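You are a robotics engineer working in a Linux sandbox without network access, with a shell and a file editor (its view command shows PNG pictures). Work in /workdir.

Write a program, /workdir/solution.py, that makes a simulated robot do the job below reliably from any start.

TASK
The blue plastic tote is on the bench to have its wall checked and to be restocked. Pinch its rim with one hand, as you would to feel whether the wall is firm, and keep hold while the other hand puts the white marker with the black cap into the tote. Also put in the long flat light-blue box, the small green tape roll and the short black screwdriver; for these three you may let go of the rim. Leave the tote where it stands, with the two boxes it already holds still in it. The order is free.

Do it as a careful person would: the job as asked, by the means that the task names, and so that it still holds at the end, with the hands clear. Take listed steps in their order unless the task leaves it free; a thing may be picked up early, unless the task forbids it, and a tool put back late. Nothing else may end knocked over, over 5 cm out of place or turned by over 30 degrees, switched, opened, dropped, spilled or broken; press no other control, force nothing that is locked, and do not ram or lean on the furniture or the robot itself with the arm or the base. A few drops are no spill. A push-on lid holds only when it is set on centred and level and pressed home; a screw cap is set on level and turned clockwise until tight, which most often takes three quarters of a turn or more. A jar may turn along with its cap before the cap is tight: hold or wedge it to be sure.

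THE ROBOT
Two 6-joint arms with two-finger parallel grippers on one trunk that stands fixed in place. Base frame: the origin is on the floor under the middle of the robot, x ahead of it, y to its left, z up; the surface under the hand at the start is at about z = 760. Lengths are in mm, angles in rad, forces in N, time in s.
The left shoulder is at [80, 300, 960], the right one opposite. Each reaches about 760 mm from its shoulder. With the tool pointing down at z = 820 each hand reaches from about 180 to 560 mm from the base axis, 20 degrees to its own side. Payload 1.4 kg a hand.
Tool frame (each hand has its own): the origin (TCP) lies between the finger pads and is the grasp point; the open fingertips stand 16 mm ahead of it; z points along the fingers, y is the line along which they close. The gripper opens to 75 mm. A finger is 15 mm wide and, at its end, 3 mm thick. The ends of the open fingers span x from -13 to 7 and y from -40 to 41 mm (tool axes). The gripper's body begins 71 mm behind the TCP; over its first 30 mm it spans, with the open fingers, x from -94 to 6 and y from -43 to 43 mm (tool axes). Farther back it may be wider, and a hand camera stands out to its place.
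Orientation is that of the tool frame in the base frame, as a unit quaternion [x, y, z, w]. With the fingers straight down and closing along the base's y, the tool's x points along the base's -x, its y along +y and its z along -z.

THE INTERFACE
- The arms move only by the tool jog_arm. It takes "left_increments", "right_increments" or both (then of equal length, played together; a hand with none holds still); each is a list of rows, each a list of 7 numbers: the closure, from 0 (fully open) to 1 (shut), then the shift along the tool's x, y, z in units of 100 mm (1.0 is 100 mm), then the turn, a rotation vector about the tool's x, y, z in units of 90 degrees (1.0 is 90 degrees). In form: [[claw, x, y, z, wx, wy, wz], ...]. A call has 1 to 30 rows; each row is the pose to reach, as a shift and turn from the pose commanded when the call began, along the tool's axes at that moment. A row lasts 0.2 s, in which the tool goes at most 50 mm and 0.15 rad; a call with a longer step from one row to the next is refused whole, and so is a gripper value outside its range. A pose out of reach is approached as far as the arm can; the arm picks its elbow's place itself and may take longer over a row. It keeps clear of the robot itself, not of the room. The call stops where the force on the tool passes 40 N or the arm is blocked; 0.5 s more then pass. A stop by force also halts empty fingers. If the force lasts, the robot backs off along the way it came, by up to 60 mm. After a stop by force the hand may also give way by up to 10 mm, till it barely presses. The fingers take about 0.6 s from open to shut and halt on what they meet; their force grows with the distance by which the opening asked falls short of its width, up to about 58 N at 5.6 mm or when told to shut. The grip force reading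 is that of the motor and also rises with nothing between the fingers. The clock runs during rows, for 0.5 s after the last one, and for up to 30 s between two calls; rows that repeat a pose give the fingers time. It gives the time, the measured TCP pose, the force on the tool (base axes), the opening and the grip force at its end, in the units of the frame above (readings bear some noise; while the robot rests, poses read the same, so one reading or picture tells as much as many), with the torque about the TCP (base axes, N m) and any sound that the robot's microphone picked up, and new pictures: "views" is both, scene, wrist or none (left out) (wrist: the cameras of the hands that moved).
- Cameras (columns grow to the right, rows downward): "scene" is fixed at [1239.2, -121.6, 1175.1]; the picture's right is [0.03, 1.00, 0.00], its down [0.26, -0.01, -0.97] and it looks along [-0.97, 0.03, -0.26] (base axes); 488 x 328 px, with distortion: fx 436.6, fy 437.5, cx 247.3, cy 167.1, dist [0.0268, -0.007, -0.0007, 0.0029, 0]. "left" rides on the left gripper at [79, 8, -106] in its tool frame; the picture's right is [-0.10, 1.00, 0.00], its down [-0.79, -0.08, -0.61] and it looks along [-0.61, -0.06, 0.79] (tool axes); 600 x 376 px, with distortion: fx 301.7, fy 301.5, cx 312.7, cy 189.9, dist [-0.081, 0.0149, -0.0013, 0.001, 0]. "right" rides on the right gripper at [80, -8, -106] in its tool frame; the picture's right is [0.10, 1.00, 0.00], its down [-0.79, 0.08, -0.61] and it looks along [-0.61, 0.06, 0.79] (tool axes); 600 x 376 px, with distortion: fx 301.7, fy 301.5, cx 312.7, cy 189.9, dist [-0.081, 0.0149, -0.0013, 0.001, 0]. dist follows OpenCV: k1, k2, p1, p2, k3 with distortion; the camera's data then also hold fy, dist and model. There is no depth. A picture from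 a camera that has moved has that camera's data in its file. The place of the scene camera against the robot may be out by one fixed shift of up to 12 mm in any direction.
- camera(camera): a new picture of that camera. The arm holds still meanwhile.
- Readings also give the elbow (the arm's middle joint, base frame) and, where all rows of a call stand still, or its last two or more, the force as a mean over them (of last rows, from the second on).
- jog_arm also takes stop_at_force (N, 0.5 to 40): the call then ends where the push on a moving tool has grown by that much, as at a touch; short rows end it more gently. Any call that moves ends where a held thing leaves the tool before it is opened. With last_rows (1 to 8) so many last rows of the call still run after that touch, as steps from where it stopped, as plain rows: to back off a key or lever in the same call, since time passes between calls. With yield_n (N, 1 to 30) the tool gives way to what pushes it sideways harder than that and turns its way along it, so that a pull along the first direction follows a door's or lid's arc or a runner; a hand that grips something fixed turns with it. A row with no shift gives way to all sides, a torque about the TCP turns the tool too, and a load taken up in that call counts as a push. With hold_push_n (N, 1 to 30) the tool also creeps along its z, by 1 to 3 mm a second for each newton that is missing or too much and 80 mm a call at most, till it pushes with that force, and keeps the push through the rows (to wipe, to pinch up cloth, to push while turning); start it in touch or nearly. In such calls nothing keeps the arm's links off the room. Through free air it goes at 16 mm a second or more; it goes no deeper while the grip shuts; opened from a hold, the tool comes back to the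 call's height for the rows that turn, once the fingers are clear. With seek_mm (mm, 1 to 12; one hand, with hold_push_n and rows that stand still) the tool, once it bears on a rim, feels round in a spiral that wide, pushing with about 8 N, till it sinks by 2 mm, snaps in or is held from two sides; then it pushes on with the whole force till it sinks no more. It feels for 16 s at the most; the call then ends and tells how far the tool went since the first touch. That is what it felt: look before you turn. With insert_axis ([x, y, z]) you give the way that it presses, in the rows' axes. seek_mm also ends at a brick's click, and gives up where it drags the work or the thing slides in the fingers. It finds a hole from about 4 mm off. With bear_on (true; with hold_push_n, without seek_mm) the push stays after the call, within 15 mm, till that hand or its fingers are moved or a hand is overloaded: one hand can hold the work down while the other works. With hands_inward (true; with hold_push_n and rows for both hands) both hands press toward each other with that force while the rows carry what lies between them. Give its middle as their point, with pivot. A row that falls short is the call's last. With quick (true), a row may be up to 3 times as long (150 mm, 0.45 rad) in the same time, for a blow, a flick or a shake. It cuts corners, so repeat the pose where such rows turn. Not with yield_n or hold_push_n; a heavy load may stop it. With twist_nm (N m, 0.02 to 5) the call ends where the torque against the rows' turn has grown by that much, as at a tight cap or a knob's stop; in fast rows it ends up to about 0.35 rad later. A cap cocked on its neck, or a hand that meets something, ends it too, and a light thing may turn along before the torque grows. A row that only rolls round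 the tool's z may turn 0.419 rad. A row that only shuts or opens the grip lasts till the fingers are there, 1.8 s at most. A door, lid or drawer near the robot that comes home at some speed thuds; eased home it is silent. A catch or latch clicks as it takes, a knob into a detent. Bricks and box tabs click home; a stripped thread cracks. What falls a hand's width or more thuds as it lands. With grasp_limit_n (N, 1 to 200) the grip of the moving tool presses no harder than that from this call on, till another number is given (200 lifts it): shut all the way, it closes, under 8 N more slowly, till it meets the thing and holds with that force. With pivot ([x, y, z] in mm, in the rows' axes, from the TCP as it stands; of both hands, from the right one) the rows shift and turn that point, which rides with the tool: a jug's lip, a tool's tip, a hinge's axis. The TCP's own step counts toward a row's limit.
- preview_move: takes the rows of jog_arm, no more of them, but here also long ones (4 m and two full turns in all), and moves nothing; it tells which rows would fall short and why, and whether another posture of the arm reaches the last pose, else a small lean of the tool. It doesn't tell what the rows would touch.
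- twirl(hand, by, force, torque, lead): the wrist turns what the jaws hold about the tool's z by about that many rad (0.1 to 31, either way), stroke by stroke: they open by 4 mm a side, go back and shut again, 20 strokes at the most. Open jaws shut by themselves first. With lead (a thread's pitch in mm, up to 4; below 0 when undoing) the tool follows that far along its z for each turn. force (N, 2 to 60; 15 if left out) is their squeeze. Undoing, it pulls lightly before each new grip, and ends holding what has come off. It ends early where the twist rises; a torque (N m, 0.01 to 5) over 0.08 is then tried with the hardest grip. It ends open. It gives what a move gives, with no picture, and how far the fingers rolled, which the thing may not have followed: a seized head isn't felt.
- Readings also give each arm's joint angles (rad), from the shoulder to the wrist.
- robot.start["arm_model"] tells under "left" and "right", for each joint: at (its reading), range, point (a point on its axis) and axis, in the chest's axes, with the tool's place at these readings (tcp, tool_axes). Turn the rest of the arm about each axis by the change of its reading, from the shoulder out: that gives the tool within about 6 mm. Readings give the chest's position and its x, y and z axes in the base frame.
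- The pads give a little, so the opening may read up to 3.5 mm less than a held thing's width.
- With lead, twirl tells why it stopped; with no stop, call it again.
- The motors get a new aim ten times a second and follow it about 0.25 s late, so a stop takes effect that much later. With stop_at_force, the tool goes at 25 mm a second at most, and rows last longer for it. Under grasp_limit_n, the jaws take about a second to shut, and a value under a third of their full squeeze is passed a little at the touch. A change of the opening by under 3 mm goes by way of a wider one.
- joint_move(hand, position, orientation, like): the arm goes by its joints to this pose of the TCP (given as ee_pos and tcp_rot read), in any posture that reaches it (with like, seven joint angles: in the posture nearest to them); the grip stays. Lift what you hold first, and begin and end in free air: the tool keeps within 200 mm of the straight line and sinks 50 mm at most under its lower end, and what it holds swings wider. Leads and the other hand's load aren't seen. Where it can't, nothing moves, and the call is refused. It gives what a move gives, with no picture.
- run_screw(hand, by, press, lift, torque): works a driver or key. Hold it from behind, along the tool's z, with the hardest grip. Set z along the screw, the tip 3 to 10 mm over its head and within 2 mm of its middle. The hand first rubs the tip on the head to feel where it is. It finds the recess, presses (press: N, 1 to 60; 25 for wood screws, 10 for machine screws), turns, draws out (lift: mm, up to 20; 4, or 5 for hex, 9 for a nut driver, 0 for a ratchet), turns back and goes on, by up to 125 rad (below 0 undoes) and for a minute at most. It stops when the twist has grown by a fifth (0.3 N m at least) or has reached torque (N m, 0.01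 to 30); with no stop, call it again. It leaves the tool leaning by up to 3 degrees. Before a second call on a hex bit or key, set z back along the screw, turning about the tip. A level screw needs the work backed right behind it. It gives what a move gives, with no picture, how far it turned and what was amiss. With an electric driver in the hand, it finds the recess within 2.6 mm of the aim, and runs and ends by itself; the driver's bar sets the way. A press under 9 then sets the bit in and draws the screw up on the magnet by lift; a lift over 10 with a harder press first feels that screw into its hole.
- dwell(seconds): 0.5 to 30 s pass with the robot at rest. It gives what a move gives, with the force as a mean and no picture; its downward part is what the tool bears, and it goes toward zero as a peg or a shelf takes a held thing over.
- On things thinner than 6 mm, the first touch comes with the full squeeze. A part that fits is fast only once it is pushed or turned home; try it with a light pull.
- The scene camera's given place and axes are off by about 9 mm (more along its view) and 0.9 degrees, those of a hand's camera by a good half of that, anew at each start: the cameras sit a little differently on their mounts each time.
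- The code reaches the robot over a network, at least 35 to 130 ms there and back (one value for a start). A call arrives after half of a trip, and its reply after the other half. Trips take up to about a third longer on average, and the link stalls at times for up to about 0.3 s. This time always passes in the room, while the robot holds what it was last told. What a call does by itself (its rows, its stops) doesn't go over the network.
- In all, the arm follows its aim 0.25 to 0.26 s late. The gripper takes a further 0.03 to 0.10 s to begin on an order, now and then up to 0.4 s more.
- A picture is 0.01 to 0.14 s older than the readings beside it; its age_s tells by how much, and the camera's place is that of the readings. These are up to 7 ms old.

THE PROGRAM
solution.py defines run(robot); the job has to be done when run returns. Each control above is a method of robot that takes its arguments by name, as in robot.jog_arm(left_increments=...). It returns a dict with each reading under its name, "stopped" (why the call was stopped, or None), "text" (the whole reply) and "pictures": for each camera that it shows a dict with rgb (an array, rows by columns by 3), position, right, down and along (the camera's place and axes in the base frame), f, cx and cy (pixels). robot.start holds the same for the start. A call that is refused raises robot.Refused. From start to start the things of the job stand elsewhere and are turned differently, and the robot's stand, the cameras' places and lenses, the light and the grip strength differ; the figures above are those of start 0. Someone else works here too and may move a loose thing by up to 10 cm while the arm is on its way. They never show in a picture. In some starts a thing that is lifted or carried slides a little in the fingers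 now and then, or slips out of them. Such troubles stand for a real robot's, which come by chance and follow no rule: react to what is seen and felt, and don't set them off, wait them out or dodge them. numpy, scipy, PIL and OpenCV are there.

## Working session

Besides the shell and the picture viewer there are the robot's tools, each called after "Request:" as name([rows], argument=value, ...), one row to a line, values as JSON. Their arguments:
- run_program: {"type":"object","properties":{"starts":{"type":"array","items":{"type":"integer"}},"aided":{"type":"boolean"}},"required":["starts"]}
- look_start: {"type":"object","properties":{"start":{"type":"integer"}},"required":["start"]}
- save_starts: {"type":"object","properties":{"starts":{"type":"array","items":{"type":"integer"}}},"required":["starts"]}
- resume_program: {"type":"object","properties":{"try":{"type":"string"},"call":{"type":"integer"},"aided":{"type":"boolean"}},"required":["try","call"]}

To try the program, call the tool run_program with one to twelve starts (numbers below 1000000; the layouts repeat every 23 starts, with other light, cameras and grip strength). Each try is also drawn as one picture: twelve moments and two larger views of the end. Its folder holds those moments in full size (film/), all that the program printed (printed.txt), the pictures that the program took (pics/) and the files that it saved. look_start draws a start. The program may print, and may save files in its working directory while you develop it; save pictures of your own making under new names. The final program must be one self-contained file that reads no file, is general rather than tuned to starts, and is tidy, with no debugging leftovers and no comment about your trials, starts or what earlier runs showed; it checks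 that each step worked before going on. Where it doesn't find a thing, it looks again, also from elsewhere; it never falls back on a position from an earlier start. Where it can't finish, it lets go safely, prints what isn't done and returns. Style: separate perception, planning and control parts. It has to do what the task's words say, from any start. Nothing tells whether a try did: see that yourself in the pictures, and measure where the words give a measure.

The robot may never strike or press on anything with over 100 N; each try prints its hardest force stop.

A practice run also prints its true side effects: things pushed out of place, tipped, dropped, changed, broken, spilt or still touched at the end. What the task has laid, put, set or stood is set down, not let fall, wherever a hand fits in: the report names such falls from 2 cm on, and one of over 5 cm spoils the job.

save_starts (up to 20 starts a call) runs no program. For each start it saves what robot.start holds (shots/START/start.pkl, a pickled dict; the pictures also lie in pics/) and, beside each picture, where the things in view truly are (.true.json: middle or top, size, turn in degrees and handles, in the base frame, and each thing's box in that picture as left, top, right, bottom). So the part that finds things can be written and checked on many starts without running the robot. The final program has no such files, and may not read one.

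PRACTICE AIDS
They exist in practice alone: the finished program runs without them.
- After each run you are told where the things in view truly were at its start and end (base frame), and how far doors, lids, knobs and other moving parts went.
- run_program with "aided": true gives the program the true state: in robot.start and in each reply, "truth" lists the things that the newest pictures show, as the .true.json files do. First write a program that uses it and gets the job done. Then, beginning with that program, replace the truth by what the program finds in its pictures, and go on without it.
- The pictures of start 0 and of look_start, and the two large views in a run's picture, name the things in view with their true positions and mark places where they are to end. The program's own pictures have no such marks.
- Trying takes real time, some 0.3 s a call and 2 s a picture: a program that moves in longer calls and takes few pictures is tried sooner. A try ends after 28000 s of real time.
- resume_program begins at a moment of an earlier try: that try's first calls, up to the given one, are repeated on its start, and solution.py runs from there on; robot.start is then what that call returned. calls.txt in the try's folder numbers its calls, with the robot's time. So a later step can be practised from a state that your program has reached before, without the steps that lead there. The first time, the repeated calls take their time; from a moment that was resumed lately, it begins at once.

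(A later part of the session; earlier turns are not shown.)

Request:
run_program(starts=[400,401,402,403,404,405,406,407,408,409,410,411], aided=false)

```text
start 400: the program ran to its end; ended at 248 s after 153 calls; force stops 0; side effects: none; picture: runs/032_start400/film.png
truly, at the start (base frame, mm): marker pen middle [434.0, -227.0, 769.0], turned 88.0 degrees; blue tote middle [455.0, 5.0, 804.0], turned 96.0 degrees; nozzle strip box middle [402.0, 181.0, 770.0], turned -9.0 degrees; insulating tape middle [393.0, 321.0, 769.0], turned 67.0 degrees; stubby screwdriver middle [385.0, -433.0, 776.0], turned 40.0 degrees; lint-free foam pad middle [635.0, -325.0, 776.0]; swab box middle [450.0, 48.0, 795.0], turned -174.0 degrees; filter box middle [450.0, -39.0, 795.0], turned -174.0 degrees; blue print button middle [685.0, -212.0, 788.0], slid to -0.0 (shut 0.0, open 4.0); bench scale tare button middle [634.0, -525.0, 779.0], slid to -0.0 (shut 0.0, open 2.0); cartridge drawer middle [480.0, -90.0, 609.0], slid to 0.0 (shut 0.0, open 340.0); proof printer power switch middle [750.0, -212.0, 790.0], turned to 90.0 degrees (shut 0.0, open 90.0); bench scale middle [720.0, -470.0, 769.0], turned -90.0 degrees; lab beaker middle [770.0, -330.0, 807.0], turned -90.0 degrees; proof head middle [792.0, 260.0, 865.0], slid to 0.0 (shut 0.0, open 350.0); rubber stamp middle [630.0, -615.0, 799.0], turned -90.0 degrees
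truly, at the end (base frame, mm): marker pen middle [434.0, 2.0, 835.0], turned -174.0 degrees; blue tote middle [455.0, 4.0, 804.0], turned 96.0 degrees; nozzle strip box middle [457.0, -43.0, 836.0], turned 7.0 degrees; insulating tape middle [519.0, 55.0, 835.0], turned -14.0 degrees; stubby screwdriver middle [407.0, 51.0, 842.0], turned 5.0 degrees; swab box middle [453.0, 45.0, 795.0], turned -174.0 degrees; filter box middle [450.0, -40.0, 795.0], turned -174.0 degrees; lint-free foam pad middle [635.0, -325.0, 776.0]; tool drawer middle [480.0, 360.0, 609.0], slid to 0.0 (shut 0.0, open 340.0)
truly, parts that move: blue print button slides from 0 (shut) to 4 (open) mm: -0 at the start, -0 to -0 on the way, -0 at the end; bench scale tare button slides from 0 (shut) to 2 (open) mm: -0 at the start, -0 to -0 on the way, -0 at the end; cartridge drawer slides from 0 (shut) to 340 (open) mm: 0 at the start, 0 to 0 on the way, 0 at the end; proof printer power switch turns from 0 (shut) to 90 (open) degrees: 90 at the start, 90 to 90 on the way, 90 at the end; proof head slides from 0 (shut) to 350 (open) mm: 0 at the start, 0 to 0 on the way, 0 at the end; tape drawer slides from 0 (shut) to 340 (open) mm: 0 at the start, 0 to 0 on the way, 0 at the end; tool drawer slides from 0 (shut) to 340 (open) mm: 0 at the start, 0 to 0 on the way, 0 at the end
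marker: the marker isn't seen where it was
The marker is in the tote.
The light-blue box is in the tote.
The tape roll is in the tote.
The screwdriver is in the tote.

start 401: the program ran to its end; ended at 229 s after 157 calls; force stops 0; side effects: none; picture: runs/032_start401/film.png
truly, at the start (base frame, mm): marker pen middle [554.0, -239.0, 769.0], turned 81.0 degrees; blue tote middle [527.0, -10.0, 804.0], turned -92.0 degrees; nozzle strip box middle [443.0, 269.0, 770.0], turned 4.0 degrees; insulating tape middle [629.0, 320.0, 769.0], turned 76.0 degrees; stubby screwdriver middle [559.0, -362.0, 776.0], turned -179.0 degrees; swab box middle [526.0, -53.0, 795.0], turned -2.0 degrees; lint-free foam pad middle [685.0, -325.0, 776.0]; tool drawer middle [530.0, 360.0, 609.0], slid to 0.0 (shut 0.0, open 340.0); filter box middle [538.0, 33.0, 795.0], turned -2.0 degrees; blue print button middle [735.0, -212.0, 788.0], slid to -0.0 (shut 0.0, open 4.0); cartridge drawer middle [530.0, -90.0, 609.0], slid to 0.0 (shut 0.0, open 340.0); ink cartridge middle [777.0, 260.0, 835.0], turned -90.0 degrees; tape drawer middle [530.0, -540.0, 609.0], slid to 0.0 (shut 0.0, open 340.0); proof printer power switch middle [800.0, -212.0, 790.0], turned to 90.0 degrees (shut 0.0, open 90.0); bench scale middle [770.0, -470.0, 769.0], turned -90.0 degrees; lab beaker middle [820.0, -330.0, 807.0], turned -90.0 degrees
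truly, at the end (base frame, mm): marker pen middle [506.0, -12.0, 833.0], turned -2.0 degrees; blue tote middle [527.0, -10.0, 804.0], turned -92.0 degrees; nozzle strip box middle [519.0, 38.0, 836.0], turned -2.0 degrees; insulating tape middle [457.0, -69.0, 835.0], turned -13.0 degrees; stubby screwdriver middle [546.0, -58.0, 842.0], turned 180.0 degrees; swab box middle [527.0, -55.0, 795.0], turned -2.0 degrees
truly, parts that move: tool drawer slides from 0 (shut) to 340 (open) mm: 0 at the start, 0 to 0 on the way, 0 at the end; blue print button slides from 0 (shut) to 4 (open) mm: -0 at the start, -0 to -0 on the way, -0 at the end; cartridge drawer slides from 0 (shut) to 340 (open) mm: 0 at the start, 0 to 0 on the way, 0 at the end; tape drawer slides from 0 (shut) to 340 (open) mm: 0 at the start, 0 to 0 on the way, 0 at the end; proof printer power switch turns from 0 (shut) to 90 (open) degrees: 90 at the start, 90 to 90 on the way, 90 at the end; bench scale tare button slides from 0 (shut) to 2 (open) mm: -0 at the start, -0 to -0 on the way, -0 at the end; proof head slides from 0 (shut) to 350 (open) mm: 0 at the start, 0 to 0 on the way, 0 at the end
tape roll: the tape roll isn't seen where it was
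The marker is in the tote.
The light-blue box is in the tote.
The tape roll is in the tote.
The screwdriver is in the tote.

start 402: the program ran to its end; ended at 218 s after 143 calls; force stops 1, the hardest at 40 N; side effects: none; picture: runs/032_start402/film.png
truly, at the start (base frame, mm): marker pen middle [519.0, -236.0, 769.0], turned 116.0 degrees; blue tote middle [550.0, 33.0, 804.0], turned -171.0 degrees; nozzle strip box middle [532.0, 298.0, 770.0], turned -25.0 degrees; insulating tape middle [516.0, 414.0, 769.0], turned 175.0 degrees; stubby screwdriver middle [507.0, -456.0, 776.0], turned -43.0 degrees; swab box middle [508.0, 26.0, 795.0], turned -81.0 degrees; lint-free foam pad middle [685.0, -325.0, 776.0]; tool drawer middle [530.0, 360.0, 609.0], slid to 0.0 (shut 0.0, open 340.0); filter box middle [594.0, 30.0, 795.0], turned -81.0 degrees; blue print button middle [735.0, -212.0, 788.0], slid to -0.0 (shut 0.0, open 4.0); cartridge drawer middle [530.0, -90.0, 609.0], slid to 0.0 (shut 0.0, open 340.0); ink cartridge middle [777.0, 260.0, 835.0], turned -90.0 degrees; tape drawer middle [530.0, -540.0, 609.0], slid to 0.0 (shut 0.0, open 340.0); proof printer power switch middle [800.0, -212.0, 790.0], turned to 90.0 degrees (shut 0.0, open 90.0); bench scale middle [770.0, -470.0, 769.0], turned -90.0 degrees; lab beaker middle [820.0, -330.0, 807.0], turned -90.0 degrees
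truly, at the end (base frame, mm): marker pen middle [554.0, 12.0, 834.0], turned 99.0 degrees; blue tote middle [550.0, 32.0, 804.0], turned -171.0 degrees; nozzle strip box middle [602.0, 43.0, 836.0], turned -80.0 degrees; insulating tape middle [494.0, 89.0, 835.0], turned -174.0 degrees; stubby screwdriver middle [515.0, -19.0, 842.0], turned 102.0 degrees; swab box middle [506.0, 25.0, 795.0], turned -81.0 degrees; lint-free foam pad middle [685.0, -325.0, 776.0]
truly, parts that move: tool drawer slides from 0 (shut) to 340 (open) mm: 0 at the start, 0 to 0 on the way, 0 at the end; blue print button slides from 0 (shut) to 4 (open) mm: -0 at the start, -0 to -0 on the way, -0 at the end; cartridge drawer slides from 0 (shut) to 340 (open) mm: 0 at the start, 0 to 0 on the way, 0 at the end; tape drawer slides from 0 (shut) to 340 (open) mm: 0 at the start, 0 to 0 on the way, 0 at the end; proof printer power switch turns from 0 (shut) to 90 (open) degrees: 90 at the start, 90 to 90 on the way, 90 at the end; bench scale tare button slides from 0 (shut) to 2 (open) mm: -0 at the start, -0 to -0 on the way, -0 at the end; proof head slides from 0 (shut) to 350 (open) mm: 0 at the start, 0 to 0 on the way, 0 at the end
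The marker is in the tote.
The light-blue box is in the tote.
The tape roll is in the tote.
The screwdriver is in the tote.

start 403: the program ran to its end; ended at 209 s after 141 calls; force stops 0; side effects: none; picture: runs/032_start403/film.png
truly, at the start (base frame, mm): marker pen middle [505.0, -289.0, 769.0], turned 11.0 degrees; blue tote middle [540.0, -50.0, 804.0], turned 0.0 degrees; nozzle strip box middle [572.0, 171.0, 770.0], turned 162.0 degrees; insulating tape middle [623.0, 471.0, 769.0], turned -37.0 degrees; stubby screwdriver middle [548.0, -370.0, 776.0], turned -159.0 degrees; filter box middle [497.0, -40.0, 795.0], turned 90.0 degrees; tool drawer middle [530.0, 310.0, 609.0], slid to 0.0 (shut 0.0, open 340.0); lint-free foam pad middle [685.0, -375.0, 776.0]; swab box middle [583.0, -50.0, 795.0], turned 90.0 degrees; cartridge drawer middle [530.0, -140.0, 609.0], slid to 0.0 (shut 0.0, open 340.0); blue print button middle [735.0, -262.0, 788.0], slid to -0.0 (shut 0.0, open 4.0); ink cartridge middle [777.0, 210.0, 835.0], turned -90.0 degrees; bench scale tare button middle [684.0, -575.0, 779.0], slid to -0.0 (shut 0.0, open 2.0); proof printer power switch middle [800.0, -262.0, 790.0], turned to 90.0 degrees (shut 0.0, open 90.0); tape drawer middle [530.0, -590.0, 609.0], slid to 0.0 (shut 0.0, open 340.0); bench scale middle [770.0, -520.0, 769.0], turned -90.0 degrees
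truly, at the end (base frame, mm): marker pen middle [541.0, -42.0, 834.0], turned 90.0 degrees; blue tote middle [540.0, -51.0, 804.0], turned 0.0 degrees; nozzle strip box middle [493.0, -51.0, 836.0], turned 90.0 degrees; insulating tape middle [587.0, 14.0, 835.0], turned -79.0 degrees; stubby screwdriver middle [582.0, -114.0, 842.0], turned -148.0 degrees; filter box middle [496.0, -40.0, 795.0], turned 90.0 degrees
truly, parts that move: tool drawer slides from 0 (shut) to 340 (open) mm: 0 at the start, 0 to 0 on the way, 0 at the end; cartridge drawer slides from 0 (shut) to 340 (open) mm: 0 at the start, 0 to 0 on the way, 0 at the end; blue print button slides from 0 (shut) to 4 (open) mm: -0 at the start, -0 to -0 on the way, -0 at the end; bench scale tare button slides from 0 (shut) to 2 (open) mm: -0 at the start, -0 to -0 on the way, -0 at the end; proof printer power switch turns from 0 (shut) to 90 (open) degrees: 90 at the start, 90 to 90 on the way, 90 at the end; tape drawer slides from 0 (shut) to 340 (open) mm: 0 at the start, 0 to 0 on the way, 0 at the end; proof head slides from 0 (shut) to 350 (open) mm: 0 at the start, 0 to 0 on the way, 0 at the end; cleaner spray bottle trigger turns from 0 (shut) to 20 (open) degrees: -0 at the start, -0 to -0 on the way, -0 at the end
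The marker is in the tote.
The light-blue box is in the tote.
The tape roll is in the tote.
The screwdriver is in the tote.

start 404: the program ran to its end; ended at 224 s after 141 calls; force stops 0; side effects: none; picture: runs/032_start404/film.png
truly, at the start (base frame, mm): marker pen middle [508.0, -377.0, 769.0], turned -67.0 degrees; blue tote middle [451.0, -82.0, 804.0], turned -174.0 degrees; nozzle strip box middle [553.0, 299.0, 770.0], turned -89.0 degrees; insulating tape middle [475.0, 359.0, 769.0], turned -99.0 degrees; stubby screwdriver middle [378.0, -385.0, 776.0], turned -36.0 degrees; tool drawer middle [480.0, 310.0, 609.0], slid to 0.0 (shut 0.0, open 340.0); tape drawer middle [480.0, -590.0, 609.0], slid to 0.0 (shut 0.0, open 340.0); ink cartridge middle [727.0, 210.0, 835.0], turned -90.0 degrees; rubber stamp middle [630.0, -665.0, 799.0], turned -90.0 degrees; lint-free foam pad middle [635.0, -375.0, 776.0]; swab box middle [408.0, -87.0, 795.0], turned -84.0 degrees; proof head middle [792.0, 210.0, 865.0], slid to 0.0 (shut 0.0, open 350.0); filter box middle [495.0, -87.0, 795.0], turned -84.0 degrees; bench scale middle [720.0, -520.0, 769.0], turned -90.0 degrees; ink pad middle [685.0, -770.0, 768.0], turned -90.0 degrees; proof sheet middle [740.0, 30.0, 782.0], its own corners [[686.0, 103.0, 782.0], [689.0, -45.0, 782.0], [794.0, -43.0, 782.0], [791.0, 105.0, 782.0]], 100% lying open
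truly, at the end (base frame, mm): marker pen middle [455.0, -102.0, 834.0], turned 96.0 degrees; blue tote middle [451.0, -82.0, 804.0], turned -174.0 degrees; nozzle strip box middle [401.0, -83.0, 836.0], turned -84.0 degrees; insulating tape middle [494.0, -12.0, 835.0], turned -96.0 degrees; stubby screwdriver middle [503.0, -119.0, 842.0], turned 97.0 degrees; swab box middle [409.0, -87.0, 795.0], turned -84.0 degrees; filter box middle [495.0, -87.0, 795.0], turned -84.0 degrees; lint-free foam pad middle [635.0, -375.0, 776.0]; tool drawer middle [480.0, 310.0, 609.0], slid to 0.0 (shut 0.0, open 340.0); blue print button middle [685.0, -262.0, 788.0], slid to -0.0 (shut 0.0, open 4.0)
truly, parts that move: tool drawer slides from 0 (shut) to 340 (open) mm: 0 at the start, 0 to 0 on the way, 0 at the end; tape drawer slides from 0 (shut) to 340 (open) mm: 0 at the start, 0 to 0 on the way, 0 at the end; proof head slides from 0 (shut) to 350 (open) mm: 0 at the start, 0 to 0 on the way, 0 at the end; blue print button slides from 0 (shut) to 4 (open) mm: -0 at the start, -0 to -0 on the way, -0 at the end; bench scale tare button slides from 0 (shut) to 2 (open) mm: -0 at the start, -0 to -0 on the way, -0 at the end; cartridge drawer slides from 0 (shut) to 340 (open) mm: 0 at the start, 0 to 0 on the way, 0 at the end; proof printer power switch turns from 0 (shut) to 90 (open) degrees: 90 at the start, 90 to 90 on the way, 90 at the end
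The marker is in the tote.
The light-blue box is in the tote.
The tape roll is in the tote.
The screwdriver is in the tote.

start 405: the program ran to its end; ended at 251 s after 160 calls; force stops 0; side effects: none; picture: runs/032_start405/film.png
truly, at the start (base frame, mm): marker pen middle [478.0, -241.0, 769.0], turned 151.0 degrees; blue tote middle [451.0, -11.0, 804.0], turned 57.0 degrees; nozzle strip box middle [422.0, 289.0, 770.0], turned 40.0 degrees; insulating tape middle [473.0, 497.0, 769.0], turned -67.0 degrees; stubby screwdriver middle [530.0, -379.0, 776.0], turned -111.0 degrees; lint-free foam pad middle [635.0, -275.0, 776.0]; filter box middle [419.0, -42.0, 795.0], turned 147.0 degrees; swab box middle [475.0, 25.0, 795.0], turned 147.0 degrees; bench scale tare button middle [634.0, -475.0, 779.0], slid to -0.0 (shut 0.0, open 2.0); blue print button middle [685.0, -162.0, 788.0], slid to -0.0 (shut 0.0, open 4.0); ink cartridge middle [727.0, 310.0, 835.0], turned -90.0 degrees; bench scale middle [720.0, -420.0, 769.0], turned -90.0 degrees; rubber stamp middle [630.0, -565.0, 799.0], turned -90.0 degrees; lab beaker middle [770.0, -280.0, 807.0], turned -90.0 degrees; cartridge drawer middle [480.0, -40.0, 609.0], slid to 0.0 (shut 0.0, open 340.0); proof printer power switch middle [750.0, -162.0, 790.0], turned to 90.0 degrees (shut 0.0, open 90.0)
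truly, at the end (base frame, mm): marker pen middle [468.0, -23.0, 833.0], turned 147.0 degrees; blue tote middle [450.0, -12.0, 804.0], turned 57.0 degrees; nozzle strip box middle [473.0, 30.0, 836.0], turned -33.0 degrees; insulating tape middle [366.0, -15.0, 835.0], turned -120.0 degrees; stubby screwdriver middle [464.0, -76.0, 842.0], turned -35.0 degrees; filter box middle [415.0, -42.0, 795.0], turned 147.0 degrees; lint-free foam pad middle [635.0, -275.0, 776.0]; bench scale tare button middle [634.0, -475.0, 779.0], slid to -0.0 (shut 0.0, open 2.0); swab box middle [474.0, 24.0, 795.0], turned 147.0 degrees; tool drawer middle [480.0, 410.0, 609.0], slid to 0.0 (shut 0.0, open 340.0)
truly, parts that move: bench scale tare button slides from 0 (shut) to 2 (open) mm: -0 at the start, -0 to -0 on the way, -0 at the end; blue print button slides from 0 (shut) to 4 (open) mm: -0 at the start, -0 to -0 on the way, -0 at the end; cartridge drawer slides from 0 (shut) to 340 (open) mm: 0 at the start, 0 to 0 on the way, 0 at the end; proof printer power switch turns from 0 (shut) to 90 (open) degrees: 90 at the start, 90 to 90 on the way, 90 at the end; tape drawer slides from 0 (shut) to 340 (open) mm: 0 at the start, 0 to 0 on the way, 0 at the end; tool drawer slides from 0 (shut) to 340 (open) mm: 0 at the start, 0 to 0 on the way, 0 at the end; proof head slides from 0 (shut) to 350 (open) mm: 0 at the start, 0 to 0 on the way, 0 at the end
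marker: the marker isn't seen where it was
The marker is in the tote.
The light-blue box is in the tote.
The tape roll is in the tote.
The screwdriver is in the tote.

start 406: the program ran to its end; ended at 385 s after 254 calls; force stops 0; side effects: none; picture: runs/032_start406/film.png
truly, at the start (base frame, mm): marker pen middle [429.0, -387.0, 769.0], turned 151.0 degrees; blue tote middle [418.0, -88.0, 804.0], turned -123.0 degrees; nozzle strip box middle [496.0, 229.0, 770.0], turned 84.0 degrees; insulating tape middle [448.0, 392.0, 769.0], turned -12.0 degrees; stubby screwdriver middle [450.0, -512.0, 776.0], turned -146.0 degrees; swab box middle [395.0, -124.0, 795.0], turned -33.0 degrees; lint-free foam pad middle [585.0, -375.0, 776.0]; blue print button middle [635.0, -262.0, 788.0], slid to -0.0 (shut 0.0, open 4.0); filter box middle [450.0, -57.0, 795.0], turned -33.0 degrees; ink cartridge middle [677.0, 210.0, 835.0], turned -90.0 degrees; proof printer power switch middle [700.0, -262.0, 790.0], turned to 90.0 degrees (shut 0.0, open 90.0); lab beaker middle [720.0, -380.0, 807.0], turned -90.0 degrees; bench scale tare button middle [584.0, -575.0, 779.0], slid to -0.0 (shut 0.0, open 2.0); proof head middle [742.0, 210.0, 865.0], slid to 0.0 (shut 0.0, open 350.0); bench scale middle [670.0, -520.0, 769.0], turned -90.0 degrees; proof sheet middle [755.0, 440.0, 760.0], its own corners [[708.0, 517.0, 760.0], [697.0, 370.0, 760.0], [802.0, 363.0, 760.0], [813.0, 510.0, 760.0]], 100% lying open
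truly, at the end (base frame, mm): marker pen middle [435.0, -100.0, 834.0], turned 147.0 degrees; blue tote middle [418.0, -89.0, 804.0], turned -122.0 degrees; nozzle strip box middle [496.0, 229.0, 770.0], turned 84.0 degrees; insulating tape middle [335.0, -96.0, 835.0], turned -133.0 degrees; stubby screwdriver middle [431.0, -154.0, 842.0], turned 150.0 degrees; swab box middle [393.0, -128.0, 795.0], turned -32.0 degrees; lint-free foam pad middle [585.0, -375.0, 776.0]; filter box middle [449.0, -58.0, 795.0], turned -33.0 degrees; blue print button middle [635.0, -262.0, 788.0], slid to -0.0 (shut 0.0, open 4.0); tool drawer middle [430.0, 310.0, 609.0], slid to 0.0 (shut 0.0, open 340.0); bench scale tare button middle [584.0, -575.0, 779.0], slid to -0.0 (shut 0.0, open 2.0)
truly, parts that move: blue print button slides from 0 (shut) to 4 (open) mm: -0 at the start, -0 to -0 on the way, -0 at the end; proof printer power switch turns from 0 (shut) to 90 (open) degrees: 90 at the start, 90 to 90 on the way, 90 at the end; bench scale tare button slides from 0 (shut) to 2 (open) mm: -0 at the start, -0 to -0 on the way, -0 at the end; proof head slides from 0 (shut) to 350 (open) mm: 0 at the start, 0 to 0 on the way, 0 at the end; cartridge drawer slides from 0 (shut) to 340 (open) mm: 0 at the start, 0 to 0 on the way, 0 at the end; tape drawer slides from 0 (shut) to 340 (open) mm: 0 at the start, 0 to 0 on the way, 0 at the end; tool drawer slides from 0 (shut) to 340 (open) mm: 0 at the start, 0 to 0 on the way, 0 at the end
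light-blue box: the light-blue box isn't seen where it was
light-blue box: the light-blue box isn't seen where it was
The marker is in the tote.
Not done: the light-blue box wasn't put into the tote.
The tape roll is in the tote.
The screwdriver is in the tote.

start 407: the program ran to its end; ended at 210 s after 140 calls; force stops 0; side effects: none; picture: runs/032_start407/film.png
truly, at the start (base frame, mm): marker pen middle [545.0, -221.0, 769.0], turned 166.0 degrees; blue tote middle [445.0, -16.0, 804.0], turned 62.0 degrees; nozzle strip box middle [444.0, 204.0, 770.0], turned 12.0 degrees; insulating tape middle [527.0, 502.0, 769.0], turned 155.0 degrees; stubby screwdriver middle [368.0, -242.0, 776.0], turned -134.0 degrees; lint-free foam pad middle [635.0, -325.0, 776.0]; filter box middle [416.0, -49.0, 795.0], turned 152.0 degrees; tool drawer middle [480.0, 360.0, 609.0], slid to 0.0 (shut 0.0, open 340.0); swab box middle [465.0, 22.0, 795.0], turned 152.0 degrees; blue print button middle [685.0, -212.0, 788.0], slid to -0.0 (shut 0.0, open 4.0); ink cartridge middle [727.0, 260.0, 835.0], turned -90.0 degrees; bench scale tare button middle [634.0, -525.0, 779.0], slid to -0.0 (shut 0.0, open 2.0); cartridge drawer middle [480.0, -90.0, 609.0], slid to 0.0 (shut 0.0, open 340.0); proof printer power switch middle [750.0, -212.0, 790.0], turned to 90.0 degrees (shut 0.0, open 90.0); bench scale middle [720.0, -470.0, 769.0], turned -90.0 degrees; lab beaker middle [770.0, -330.0, 807.0], turned -90.0 degrees
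truly, at the end (base frame, mm): marker pen middle [468.0, -28.0, 834.0], turned 152.0 degrees; blue tote middle [445.0, -17.0, 804.0], turned 63.0 degrees; nozzle strip box middle [465.0, 28.0, 836.0], turned -28.0 degrees; insulating tape middle [364.0, -29.0, 835.0], turned 37.0 degrees; stubby screwdriver middle [464.0, -80.0, 842.0], turned 154.0 degrees; filter box middle [416.0, -52.0, 795.0], turned 152.0 degrees; swab box middle [465.0, 21.0, 795.0], turned 153.0 degrees; tool drawer middle [480.0, 360.0, 609.0], slid to 0.0 (shut 0.0, open 340.0); lint-free foam pad middle [635.0, -325.0, 776.0]
truly, parts that move: tool drawer slides from 0 (shut) to 340 (open) mm: 0 at the start, 0 to 0 on the way, 0 at the end; blue print button slides from 0 (shut) to 4 (open) mm: -0 at the start, -0 to -0 on the way, -0 at the end; bench scale tare button slides from 0 (shut) to 2 (open) mm: -0 at the start, -0 to -0 on the way, -0 at the end; cartridge drawer slides from 0 (shut) to 340 (open) mm: 0 at the start, 0 to 0 on the way, 0 at the end; proof printer power switch turns from 0 (shut) to 90 (open) degrees: 90 at the start, 90 to 90 on the way, 90 at the end; tape drawer slides from 0 (shut) to 340 (open) mm: 0 at the start, 0 to 0 on the way, 0 at the end; proof head slides from 0 (shut) to 350 (open) mm: 0 at the start, 0 to 0 on the way, 0 at the end
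The marker is in the tote.
The light-blue box is in the tote.
The tape roll is in the tote.
The screwdriver is in the tote.

start 408: the program ran to its end; ended at 209 s after 139 calls; force stops 0; side effects: none; picture: runs/032_start408/film.png
truly, at the start (base frame, mm): marker pen middle [434.0, -154.0, 769.0], turned -176.0 degrees; blue tote middle [477.0, 61.0, 804.0], turned 173.0 degrees; nozzle strip box middle [478.0, 394.0, 770.0], turned 97.0 degrees; insulating tape middle [565.0, 487.0, 769.0], turned 177.0 degrees; stubby screwdriver middle [595.0, -414.0, 776.0], turned 148.0 degrees; swab box middle [434.0, 66.0, 795.0], turned -97.0 degrees; filter box middle [519.0, 46.0, 795.0], turned -97.0 degrees; lint-free foam pad middle [685.0, -275.0, 776.0]; tool drawer middle [530.0, 410.0, 609.0], slid to 0.0 (shut 0.0, open 340.0); tape drawer middle [530.0, -490.0, 609.0], slid to 0.0 (shut 0.0, open 340.0); blue print button middle [735.0, -162.0, 788.0], slid to -0.0 (shut 0.0, open 4.0); rubber stamp middle [680.0, -565.0, 799.0], turned -90.0 degrees; cartridge drawer middle [530.0, -40.0, 609.0], slid to 0.0 (shut 0.0, open 340.0); bench scale middle [770.0, -420.0, 769.0], turned -90.0 degrees; lab beaker middle [820.0, -280.0, 807.0], turned -90.0 degrees; proof printer power switch middle [800.0, -162.0, 790.0], turned to 90.0 degrees (shut 0.0, open 90.0)
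truly, at the end (base frame, mm): marker pen middle [474.0, 44.0, 834.0], turned -97.0 degrees; blue tote middle [477.0, 61.0, 804.0], turned 173.0 degrees; nozzle strip box middle [429.0, 70.0, 836.0], turned -97.0 degrees; insulating tape middle [533.0, 120.0, 835.0], turned 170.0 degrees; stubby screwdriver middle [526.0, 20.0, 842.0], turned -98.0 degrees; swab box middle [434.0, 66.0, 795.0], turned -97.0 degrees; lint-free foam pad middle [685.0, -275.0, 776.0]; filter box middle [519.0, 46.0, 795.0], turned -97.0 degrees
truly, parts that move: tool drawer slides from 0 (shut) to 340 (open) mm: 0 at the start, 0 to 0 on the way, 0 at the end; tape drawer slides from 0 (shut) to 340 (open) mm: 0 at the start, 0 to 0 on the way, 0 at the end; blue print button slides from 0 (shut) to 4 (open) mm: -0 at the start, -0 to -0 on the way, -0 at the end; cartridge drawer slides from 0 (shut) to 340 (open) mm: 0 at the start, 0 to 0 on the way, 0 at the end; proof printer power switch turns from 0 (shut) to 90 (open) degrees: 90 at the start, 90 to 90 on the way, 90 at the end; bench scale tare button slides from 0 (shut) to 2 (open) mm: -0 at the start, -0 to -0 on the way, -0 at the end; proof head slides from 0 (shut) to 350 (open) mm: 0 at the start, 0 to 0 on the way, 0 at the end
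The marker is in the tote.
The light-blue box is in the tote.
The tape roll is in the tote.
The screwdriver is in the tote.

start 409: the program ran to its end; ended at 247 s after 152 calls; force stops 0; side effects: none; picture: runs/032_start409/film.png
truly, at the start (base frame, mm): marker pen middle [354.0, -273.0, 769.0], turned 80.0 degrees; blue tote middle [441.0, -49.0, 804.0], turned 107.0 degrees; nozzle strip box middle [592.0, 326.0, 770.0], turned 94.0 degrees; insulating tape middle [424.0, 460.0, 769.0], turned -57.0 degrees; stubby screwdriver middle [440.0, -280.0, 776.0], turned 69.0 degrees; filter box middle [444.0, -93.0, 795.0], turned -163.0 degrees; lint-free foam pad middle [635.0, -325.0, 776.0]; swab box middle [428.0, -8.0, 795.0], turned -163.0 degrees; blue print button middle [685.0, -212.0, 788.0], slid to -0.0 (shut 0.0, open 4.0); ink cartridge middle [727.0, 260.0, 835.0], turned -90.0 degrees; bench scale tare button middle [634.0, -525.0, 779.0], slid to -0.0 (shut 0.0, open 2.0); cartridge drawer middle [480.0, -90.0, 609.0], slid to 0.0 (shut 0.0, open 340.0); proof printer power switch middle [750.0, -212.0, 790.0], turned to 90.0 degrees (shut 0.0, open 90.0); bench scale middle [720.0, -470.0, 769.0], turned -90.0 degrees; lab beaker middle [770.0, -330.0, 807.0], turned -90.0 degrees; proof head middle [792.0, 260.0, 865.0], slid to 0.0 (shut 0.0, open 350.0)
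truly, at the end (base frame, mm): marker pen middle [442.0, -110.0, 835.0], turned 17.0 degrees; blue tote middle [442.0, -49.0, 804.0], turned 107.0 degrees; nozzle strip box middle [420.0, -3.0, 836.0], turned -163.0 degrees; insulating tape middle [381.0, -80.0, 835.0], turned -129.0 degrees; stubby screwdriver middle [489.0, -46.0, 842.0], turned 16.0 degrees; filter box middle [445.0, -91.0, 795.0], turned -163.0 degrees; swab box middle [429.0, -8.0, 795.0], turned -163.0 degrees; lint-free foam pad middle [635.0, -325.0, 776.0]; tool drawer middle [480.0, 360.0, 609.0], slid to 0.0 (shut 0.0, open 340.0)
truly, parts that move: blue print button slides from 0 (shut) to 4 (open) mm: -0 at the start, -0 to -0 on the way, -0 at the end; bench scale tare button slides from 0 (shut) to 2 (open) mm: -0 at the start, -0 to -0 on the way, -0 at the end; cartridge drawer slides from 0 (shut) to 340 (open) mm: 0 at the start, 0 to 0 on the way, 0 at the end; proof printer power switch turns from 0 (shut) to 90 (open) degrees: 90 at the start, 90 to 90 on the way, 90 at the end; proof head slides from 0 (shut) to 350 (open) mm: 0 at the start, 0 to 0 on the way, 0 at the end; tape drawer slides from 0 (shut) to 340 (open) mm: 0 at the start, 0 to 0 on the way, 0 at the end; tool drawer slides from 0 (shut) to 340 (open) mm: 0 at the start, 0 to 0 on the way, 0 at the end
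marker: the marker isn't seen where it was
The marker is in the tote.
The light-blue box is in the tote.
The tape roll is in the tote.
The screwdriver is in the tote.

start 410: the program ran to its end; ended at 280 s after 168 calls; force stops 0; side effects: none; picture: runs/032_start410/film.png
truly, at the start (base frame, mm): marker pen middle [469.0, -383.0, 769.0], turned -3.0 degrees; blue tote middle [499.0, -78.0, 804.0], turned 13.0 degrees; nozzle strip box middle [371.0, 249.0, 770.0], turned -101.0 degrees; insulating tape middle [487.0, 377.0, 769.0], turned -169.0 degrees; stubby screwdriver middle [472.0, -495.0, 776.0], turned -84.0 degrees; filter box middle [455.0, -78.0, 795.0], turned 103.0 degrees; lint-free foam pad middle [635.0, -375.0, 776.0]; tool drawer middle [480.0, 310.0, 609.0], slid to 0.0 (shut 0.0, open 340.0); swab box middle [541.0, -68.0, 795.0], turned 103.0 degrees; blue print button middle [685.0, -262.0, 788.0], slid to -0.0 (shut 0.0, open 4.0); cartridge drawer middle [480.0, -140.0, 609.0], slid to 0.0 (shut 0.0, open 340.0); ink cartridge middle [727.0, 210.0, 835.0], turned -90.0 degrees; proof printer power switch middle [750.0, -262.0, 790.0], turned to 90.0 degrees (shut 0.0, open 90.0); bench scale tare button middle [634.0, -575.0, 779.0], slid to -0.0 (shut 0.0, open 2.0); lab beaker middle [770.0, -380.0, 807.0], turned -90.0 degrees; proof head middle [792.0, 210.0, 865.0], slid to 0.0 (shut 0.0, open 350.0)
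truly, at the end (base frame, mm): marker pen middle [503.0, -91.0, 834.0], turned 103.0 degrees; blue tote middle [499.0, -78.0, 804.0], turned 13.0 degrees; nozzle strip box middle [450.0, -83.0, 836.0], turned 103.0 degrees; insulating tape middle [533.0, -2.0, 835.0], turned 164.0 degrees; stubby screwdriver middle [562.0, -105.0, 842.0], turned 102.0 degrees; filter box middle [455.0, -78.0, 795.0], turned 103.0 degrees; lint-free foam pad middle [635.0, -375.0, 776.0]; swab box middle [540.0, -67.0, 795.0], turned 102.0 degrees; tool drawer middle [480.0, 310.0, 609.0], slid to 0.0 (shut 0.0, open 340.0); blue print button middle [685.0, -262.0, 788.0], slid to -0.0 (shut 0.0, open 4.0)
truly, parts that move: tool drawer slides from 0 (shut) to 340 (open) mm: 0 at the start, 0 to 0 on the way, 0 at the end; blue print button slides from 0 (shut) to 4 (open) mm: -0 at the start, -0 to -0 on the way, -0 at the end; cartridge drawer slides from 0 (shut) to 340 (open) mm: 0 at the start, 0 to 0 on the way, 0 at the end; proof printer power switch turns from 0 (shut) to 90 (open) degrees: 90 at the start, 90 to 90 on the way, 90 at the end; bench scale tare button slides from 0 (shut) to 2 (open) mm: -0 at the start, -0 to -0 on the way, -0 at the end; proof head slides from 0 (shut) to 350 (open) mm: 0 at the start, 0 to 0 on the way, 0 at the end; tape drawer slides from 0 (shut) to 340 (open) mm: 0 at the start, 0 to 0 on the way, 0 at the end; cleaner spray bottle trigger turns from 0 (shut) to 20 (open) degrees: -0 at the start, -0 to -0 on the way, -0 at the end
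marker: the blue tote isn't seen where it was
tape roll: the tape roll isn't seen where it was
The marker is in the tote.
The light-blue box is in the tote.
The tape roll is in the tote.
The screwdriver is in the tote.

start 411: the program ran to its end; ended at 260 s after 174 calls; force stops 0; side effects: none; picture: runs/032_start411/film.png
truly, at the start (base frame, mm): marker pen middle [494.0, -205.0, 769.0], turned -11.0 degrees; blue tote middle [416.0, -35.0, 804.0], turned -89.0 degrees; nozzle strip box middle [490.0, 268.0, 770.0], turned 75.0 degrees; insulating tape middle [335.0, 346.0, 769.0], turned -121.0 degrees; stubby screwdriver middle [503.0, -455.0, 776.0], turned -109.0 degrees; lint-free foam pad middle [585.0, -325.0, 776.0]; swab box middle [417.0, -78.0, 795.0], turned 1.0 degrees; blue print button middle [635.0, -212.0, 788.0], slid to -0.0 (shut 0.0, open 4.0); ink cartridge middle [677.0, 260.0, 835.0], turned -90.0 degrees; filter box middle [425.0, 8.0, 795.0], turned 1.0 degrees; bench scale tare button middle [584.0, -525.0, 779.0], slid to -0.0 (shut 0.0, open 2.0); proof printer power switch middle [700.0, -212.0, 790.0], turned to 90.0 degrees (shut 0.0, open 90.0); lab beaker middle [720.0, -330.0, 807.0], turned -90.0 degrees; bench scale middle [670.0, -470.0, 769.0], turned -90.0 degrees; proof head middle [742.0, 260.0, 865.0], slid to 0.0 (shut 0.0, open 350.0); rubber stamp middle [580.0, -615.0, 799.0], turned -90.0 degrees
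truly, at the end (base frame, mm): marker pen middle [392.0, -37.0, 833.0], turned 1.0 degrees; blue tote middle [416.0, -36.0, 804.0], turned -89.0 degrees; nozzle strip box middle [411.0, 12.0, 836.0], turned 0.0 degrees; insulating tape middle [350.0, -85.0, 835.0], turned 141.0 degrees; stubby screwdriver middle [462.0, -62.0, 842.0], turned 179.0 degrees; swab box middle [417.0, -79.0, 795.0], turned 1.0 degrees; lint-free foam pad middle [585.0, -325.0, 776.0]; filter box middle [426.0, 8.0, 795.0], turned 1.0 degrees; tool drawer middle [430.0, 360.0, 609.0], slid to 0.0 (shut 0.0, open 340.0); bench scale tare button middle [584.0, -525.0, 779.0], slid to -0.0 (shut 0.0, open 2.0); blue print button middle [635.0, -212.0, 788.0], slid to -0.0 (shut 0.0, open 4.0); ink cartridge middle [677.0, 260.0, 835.0], turned -90.0 degrees
truly, parts that move: blue print button slides from 0 (shut) to 4 (open) mm: -0 at the start, -0 to -0 on the way, -0 at the end; bench scale tare button slides from 0 (shut) to 2 (open) mm: -0 at the start, -0 to -0 on the way, -0 at the end; proof printer power switch turns from 0 (shut) to 90 (open) degrees: 90 at the start, 90 to 90 on the way, 90 at the end; proof head slides from 0 (shut) to 350 (open) mm: 0 at the start, 0 to 0 on the way, 0 at the end; tool drawer slides from 0 (shut) to 340 (open) mm: 0 at the start, 0 to 0 on the way, 0 at the end; cartridge drawer slides from 0 (shut) to 340 (open) mm: 0 at the start, 0 to 0 on the way, 0 at the end; tape drawer slides from 0 (shut) to 340 (open) mm: 0 at the start, 0 to 0 on the way, 0 at the end
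The marker is in the tote.
The light-blue box is in the tote.
The tape roll is in the tote.
The screwdriver is in the tote.
```

```bash
cd /workdir && ls runs/032_start406 runs/032_start406/pics | head -120; grep -n -i "stop" runs/032_start402/calls.txt | grep -v stop_at_force | head; head -c 1500 runs/032_start402/calls.txt
```

```text
runs/032_start406:
calls.txt
film
film.png
pics
printed.txt
solution.py

runs/032_start406/pics:
000_left.json
000_left.png
000_right.json
000_right.png
000_scene.json
000_scene.png
003_left.json
003_left.png
006_left.json
006_left.png
008_left.json
008_left.png
011_left.json
011_left.png
015_right.json
015_right.png
018_right.json
018_right.png
020_right.json
020_right.png
023_right.json
023_right.png
027_left.json
027_left.png
030_left.json
030_left.png
035_left.json
035_left.png
042_right.json
042_right.png
045_right.json
045_right.png
051_right.json
051_right.png
059_right.json
059_right.png
061_right.json
061_right.png
072_right.json
072_right.png
079_right.json
079_right.png
081_right.json
081_right.png
083_right.json
083_right.png
086_right.json
086_right.png
090_right.json
090_right.png
092_right.json
092_right.png
094_right.json
094_right.png
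097_right.json
097_right.png
100_left.json
100_left.png
103_left.json
103_left.png
105_left.json
105_left.png
107_left.json
107_left.png
112_left.json
112_left.png
114_left.json
114_left.png
116_left.json
116_left.png
119_left.json
119_left.png
121_left.json
121_left.png
125_left.json
125_left.png
127_left.json
127_left.png
129_left.json
129_left.png
131_left.json
131_left.png
135_right.json
135_right.png
137_right.json
137_right.png
140_right.json
140_right.png
142_right.json
142_right.png
145_right.json
145_right.png
147_right.json
147_right.png
150_right.json
150_right.png
152_right.json
152_right.png
156_left.json
156_left.png
159_left.json
159_left.png
164_left.json
164_left.png
169_left.json
169_left.png
172_left.json
172_left.png
182_left.json
182_left.png
187_right.json
1 1.0 s jog_arm
2 2.8 s jog_arm
3 3.6 s jog_arm
4 5.3 s jog_arm
5 6.1 s jog_arm
6 8.5 s jog_arm
7 9.3 s jog_arm
8 11.1 s jog_arm
9 11.9 s jog_arm
10 13.2 s jog_arm
11 14.2 s jog_arm
12 16.1 s jog_arm
13 16.9 s jog_arm
14 18.5 s jog_arm
15 19.3 s jog_arm
16 21.8 s jog_arm
17 22.6 s jog_arm
18 24.4 s jog_arm
19 25.2 s jog_arm
20 26.4 s jog_arm
21 48.2 s jog_arm
22 49.0 s jog_arm
23 50.3 s jog_arm
24 51.5 s jog_arm
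25 52.4 s jog_arm
26 53.3 s jog_arm
27 54.1 s jog_arm
28 55.4 s jog_arm
29 56.2 s jog_arm
30 57.1 s jog_arm
31 58.0 s jog_arm
32 58.8 s jog_arm
33 62.0 s jog_arm
34 69.4 s jog_arm
35 70.2 s jog_arm
36 71.6 s jog_arm
37 73.2 s jog_arm
38 74.0 s jog_arm
39 74.9 s jog_arm
40 75.8 s jog_arm
41 77.0 s jog_arm
42 77.9 s jog_arm
43 78.8 s jog_arm
44 79.6 s jog_arm
45 82.7 s jog_arm
46 84.3 s jog_arm
47 85.1 s jog_arm
48 85.9 s jog_arm
49 88.4 s jog_arm
50 89.2 s jog_arm
51 90.2 s jog_arm
52 91.0 s jog_arm
53 92.3 s jog_arm
54 93.2 s jog_arm
55 94.4 s jog_arm
56 95.7 s jog_arm
57 96.7 s jog_arm
58 97.5 s jog_arm
59 98.3 s jog_arm
60 99.6 s jog_arm
61 100.8 s jog_arm
62 103.5 s jog_arm
63 107.8 s jog_arm
64 110.5 s jog_arm
65 111.3 s jog_arm
66 113.1 s jog_arm
67 115.1 s jog_arm
68 115.9 s jog_arm
69 116.9 s jog_arm
70 117.7 s jog_arm
71 119.0 s jog_arm
72 119.8 s jog_arm
73 121.1 s jog_arm
74 121.9 s jog_arm
75 122.7 s jog_arm
76 125.7 s jog_arm
77 127.3 s jog_arm
78 128.1 s jog_arm
79 128.9 s jog_arm
80 131.8 s jog_arm
81 132.6 s jog_arm
82 133.6 s jog_arm
83 134.4 s jog_arm
```

View /workdir/runs/032_start406/film.png

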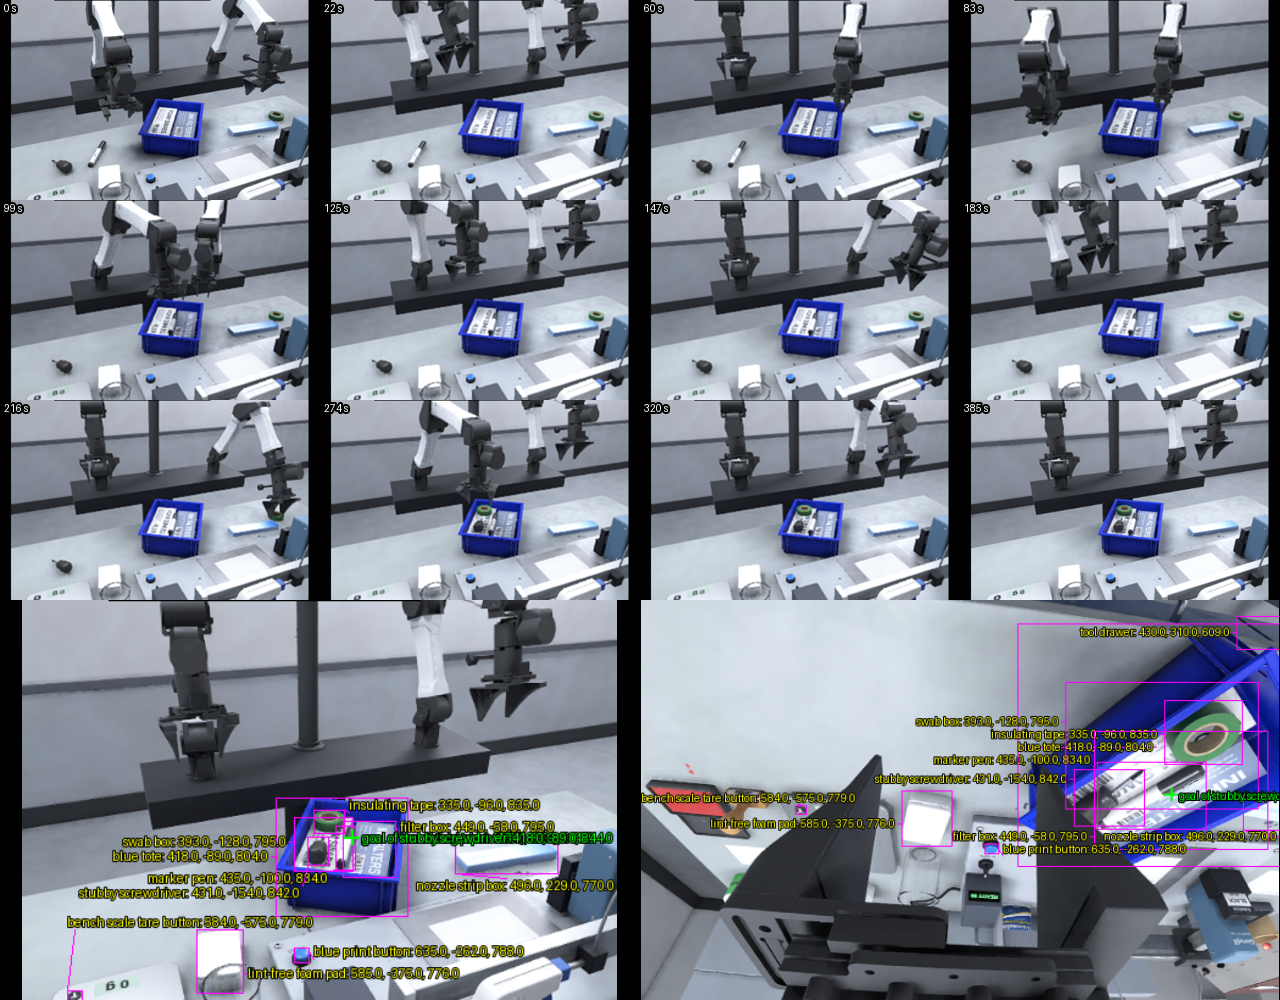

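```bash
cd /workdir && cat dev/common.py; cat runs/032_start406/pics/003_left.json; python - <<'E'
from PIL import Image
import glob
fs=[f'runs/032_start406/pics/{n}_left.png' for n in ('003','006','008','011','100','103','105','107','112','114','116','119')]
im=Image.new('RGB',(1800,376*4))
for i,f in enumerate(fs): im.paste(Image.open(f),(600*(i%3),376*(i//3)))
im.save('dev/z.png')
E
```

```text
import pickle,json,time,glob,sys,numpy as np
for f in sorted(glob.glob('/workdir/src/[a-y]_*.py')): exec(compile(open(f).read(),f,'exec'))
np.set_printoptions(suppress=True,precision=1,linewidth=220)
NAMES={TOTE:'blue tote',MARKER:'marker pen',BOX:'nozzle strip box',TAPE:'insulating tape',SCREWDRIVER:'stubby screwdriver'}
def layout(s):
    T={}
    for k in (s%23,s%23+23):
        for c in ('scene','left','right'):
            try: T.update({t['name']:t for t in json.load(open(f'/workdir/shots/{k}/pics/000_{c}.true.json'))['things']})
            except FileNotFoundError: pass
    return {th:lying(*T[n]['centre'][:2],760,T[n]['yaw']*DEG) for th,n in NAMES.items()}
def describe(side,tool):
    P=Posture(side,tool); a=tool[:3,2]
    return f"{side[0]} ({tool[0,3]:.0f},{tool[1,3]:.0f}) swiv {P.swivel/DEG:4.0f} tilt {np.arccos(-a[2])/DEG:2.0f} slack {P.slack:3.0f}"
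{"position": [239.7, 388.8, 1056.2], "right": [0.0828, 0.9953, 0.0517], "down": [0.3665, -0.0786, 0.9271], "along": [0.9267, -0.0578, -0.3712], "f": 301.7, "cx": 312.7, "cy": 189.9, "fy": 301.5, "dist": [-0.081, 0.0149, -0.0013, 0.001, 0], "model": "radial", "age_s": 0.027}
```

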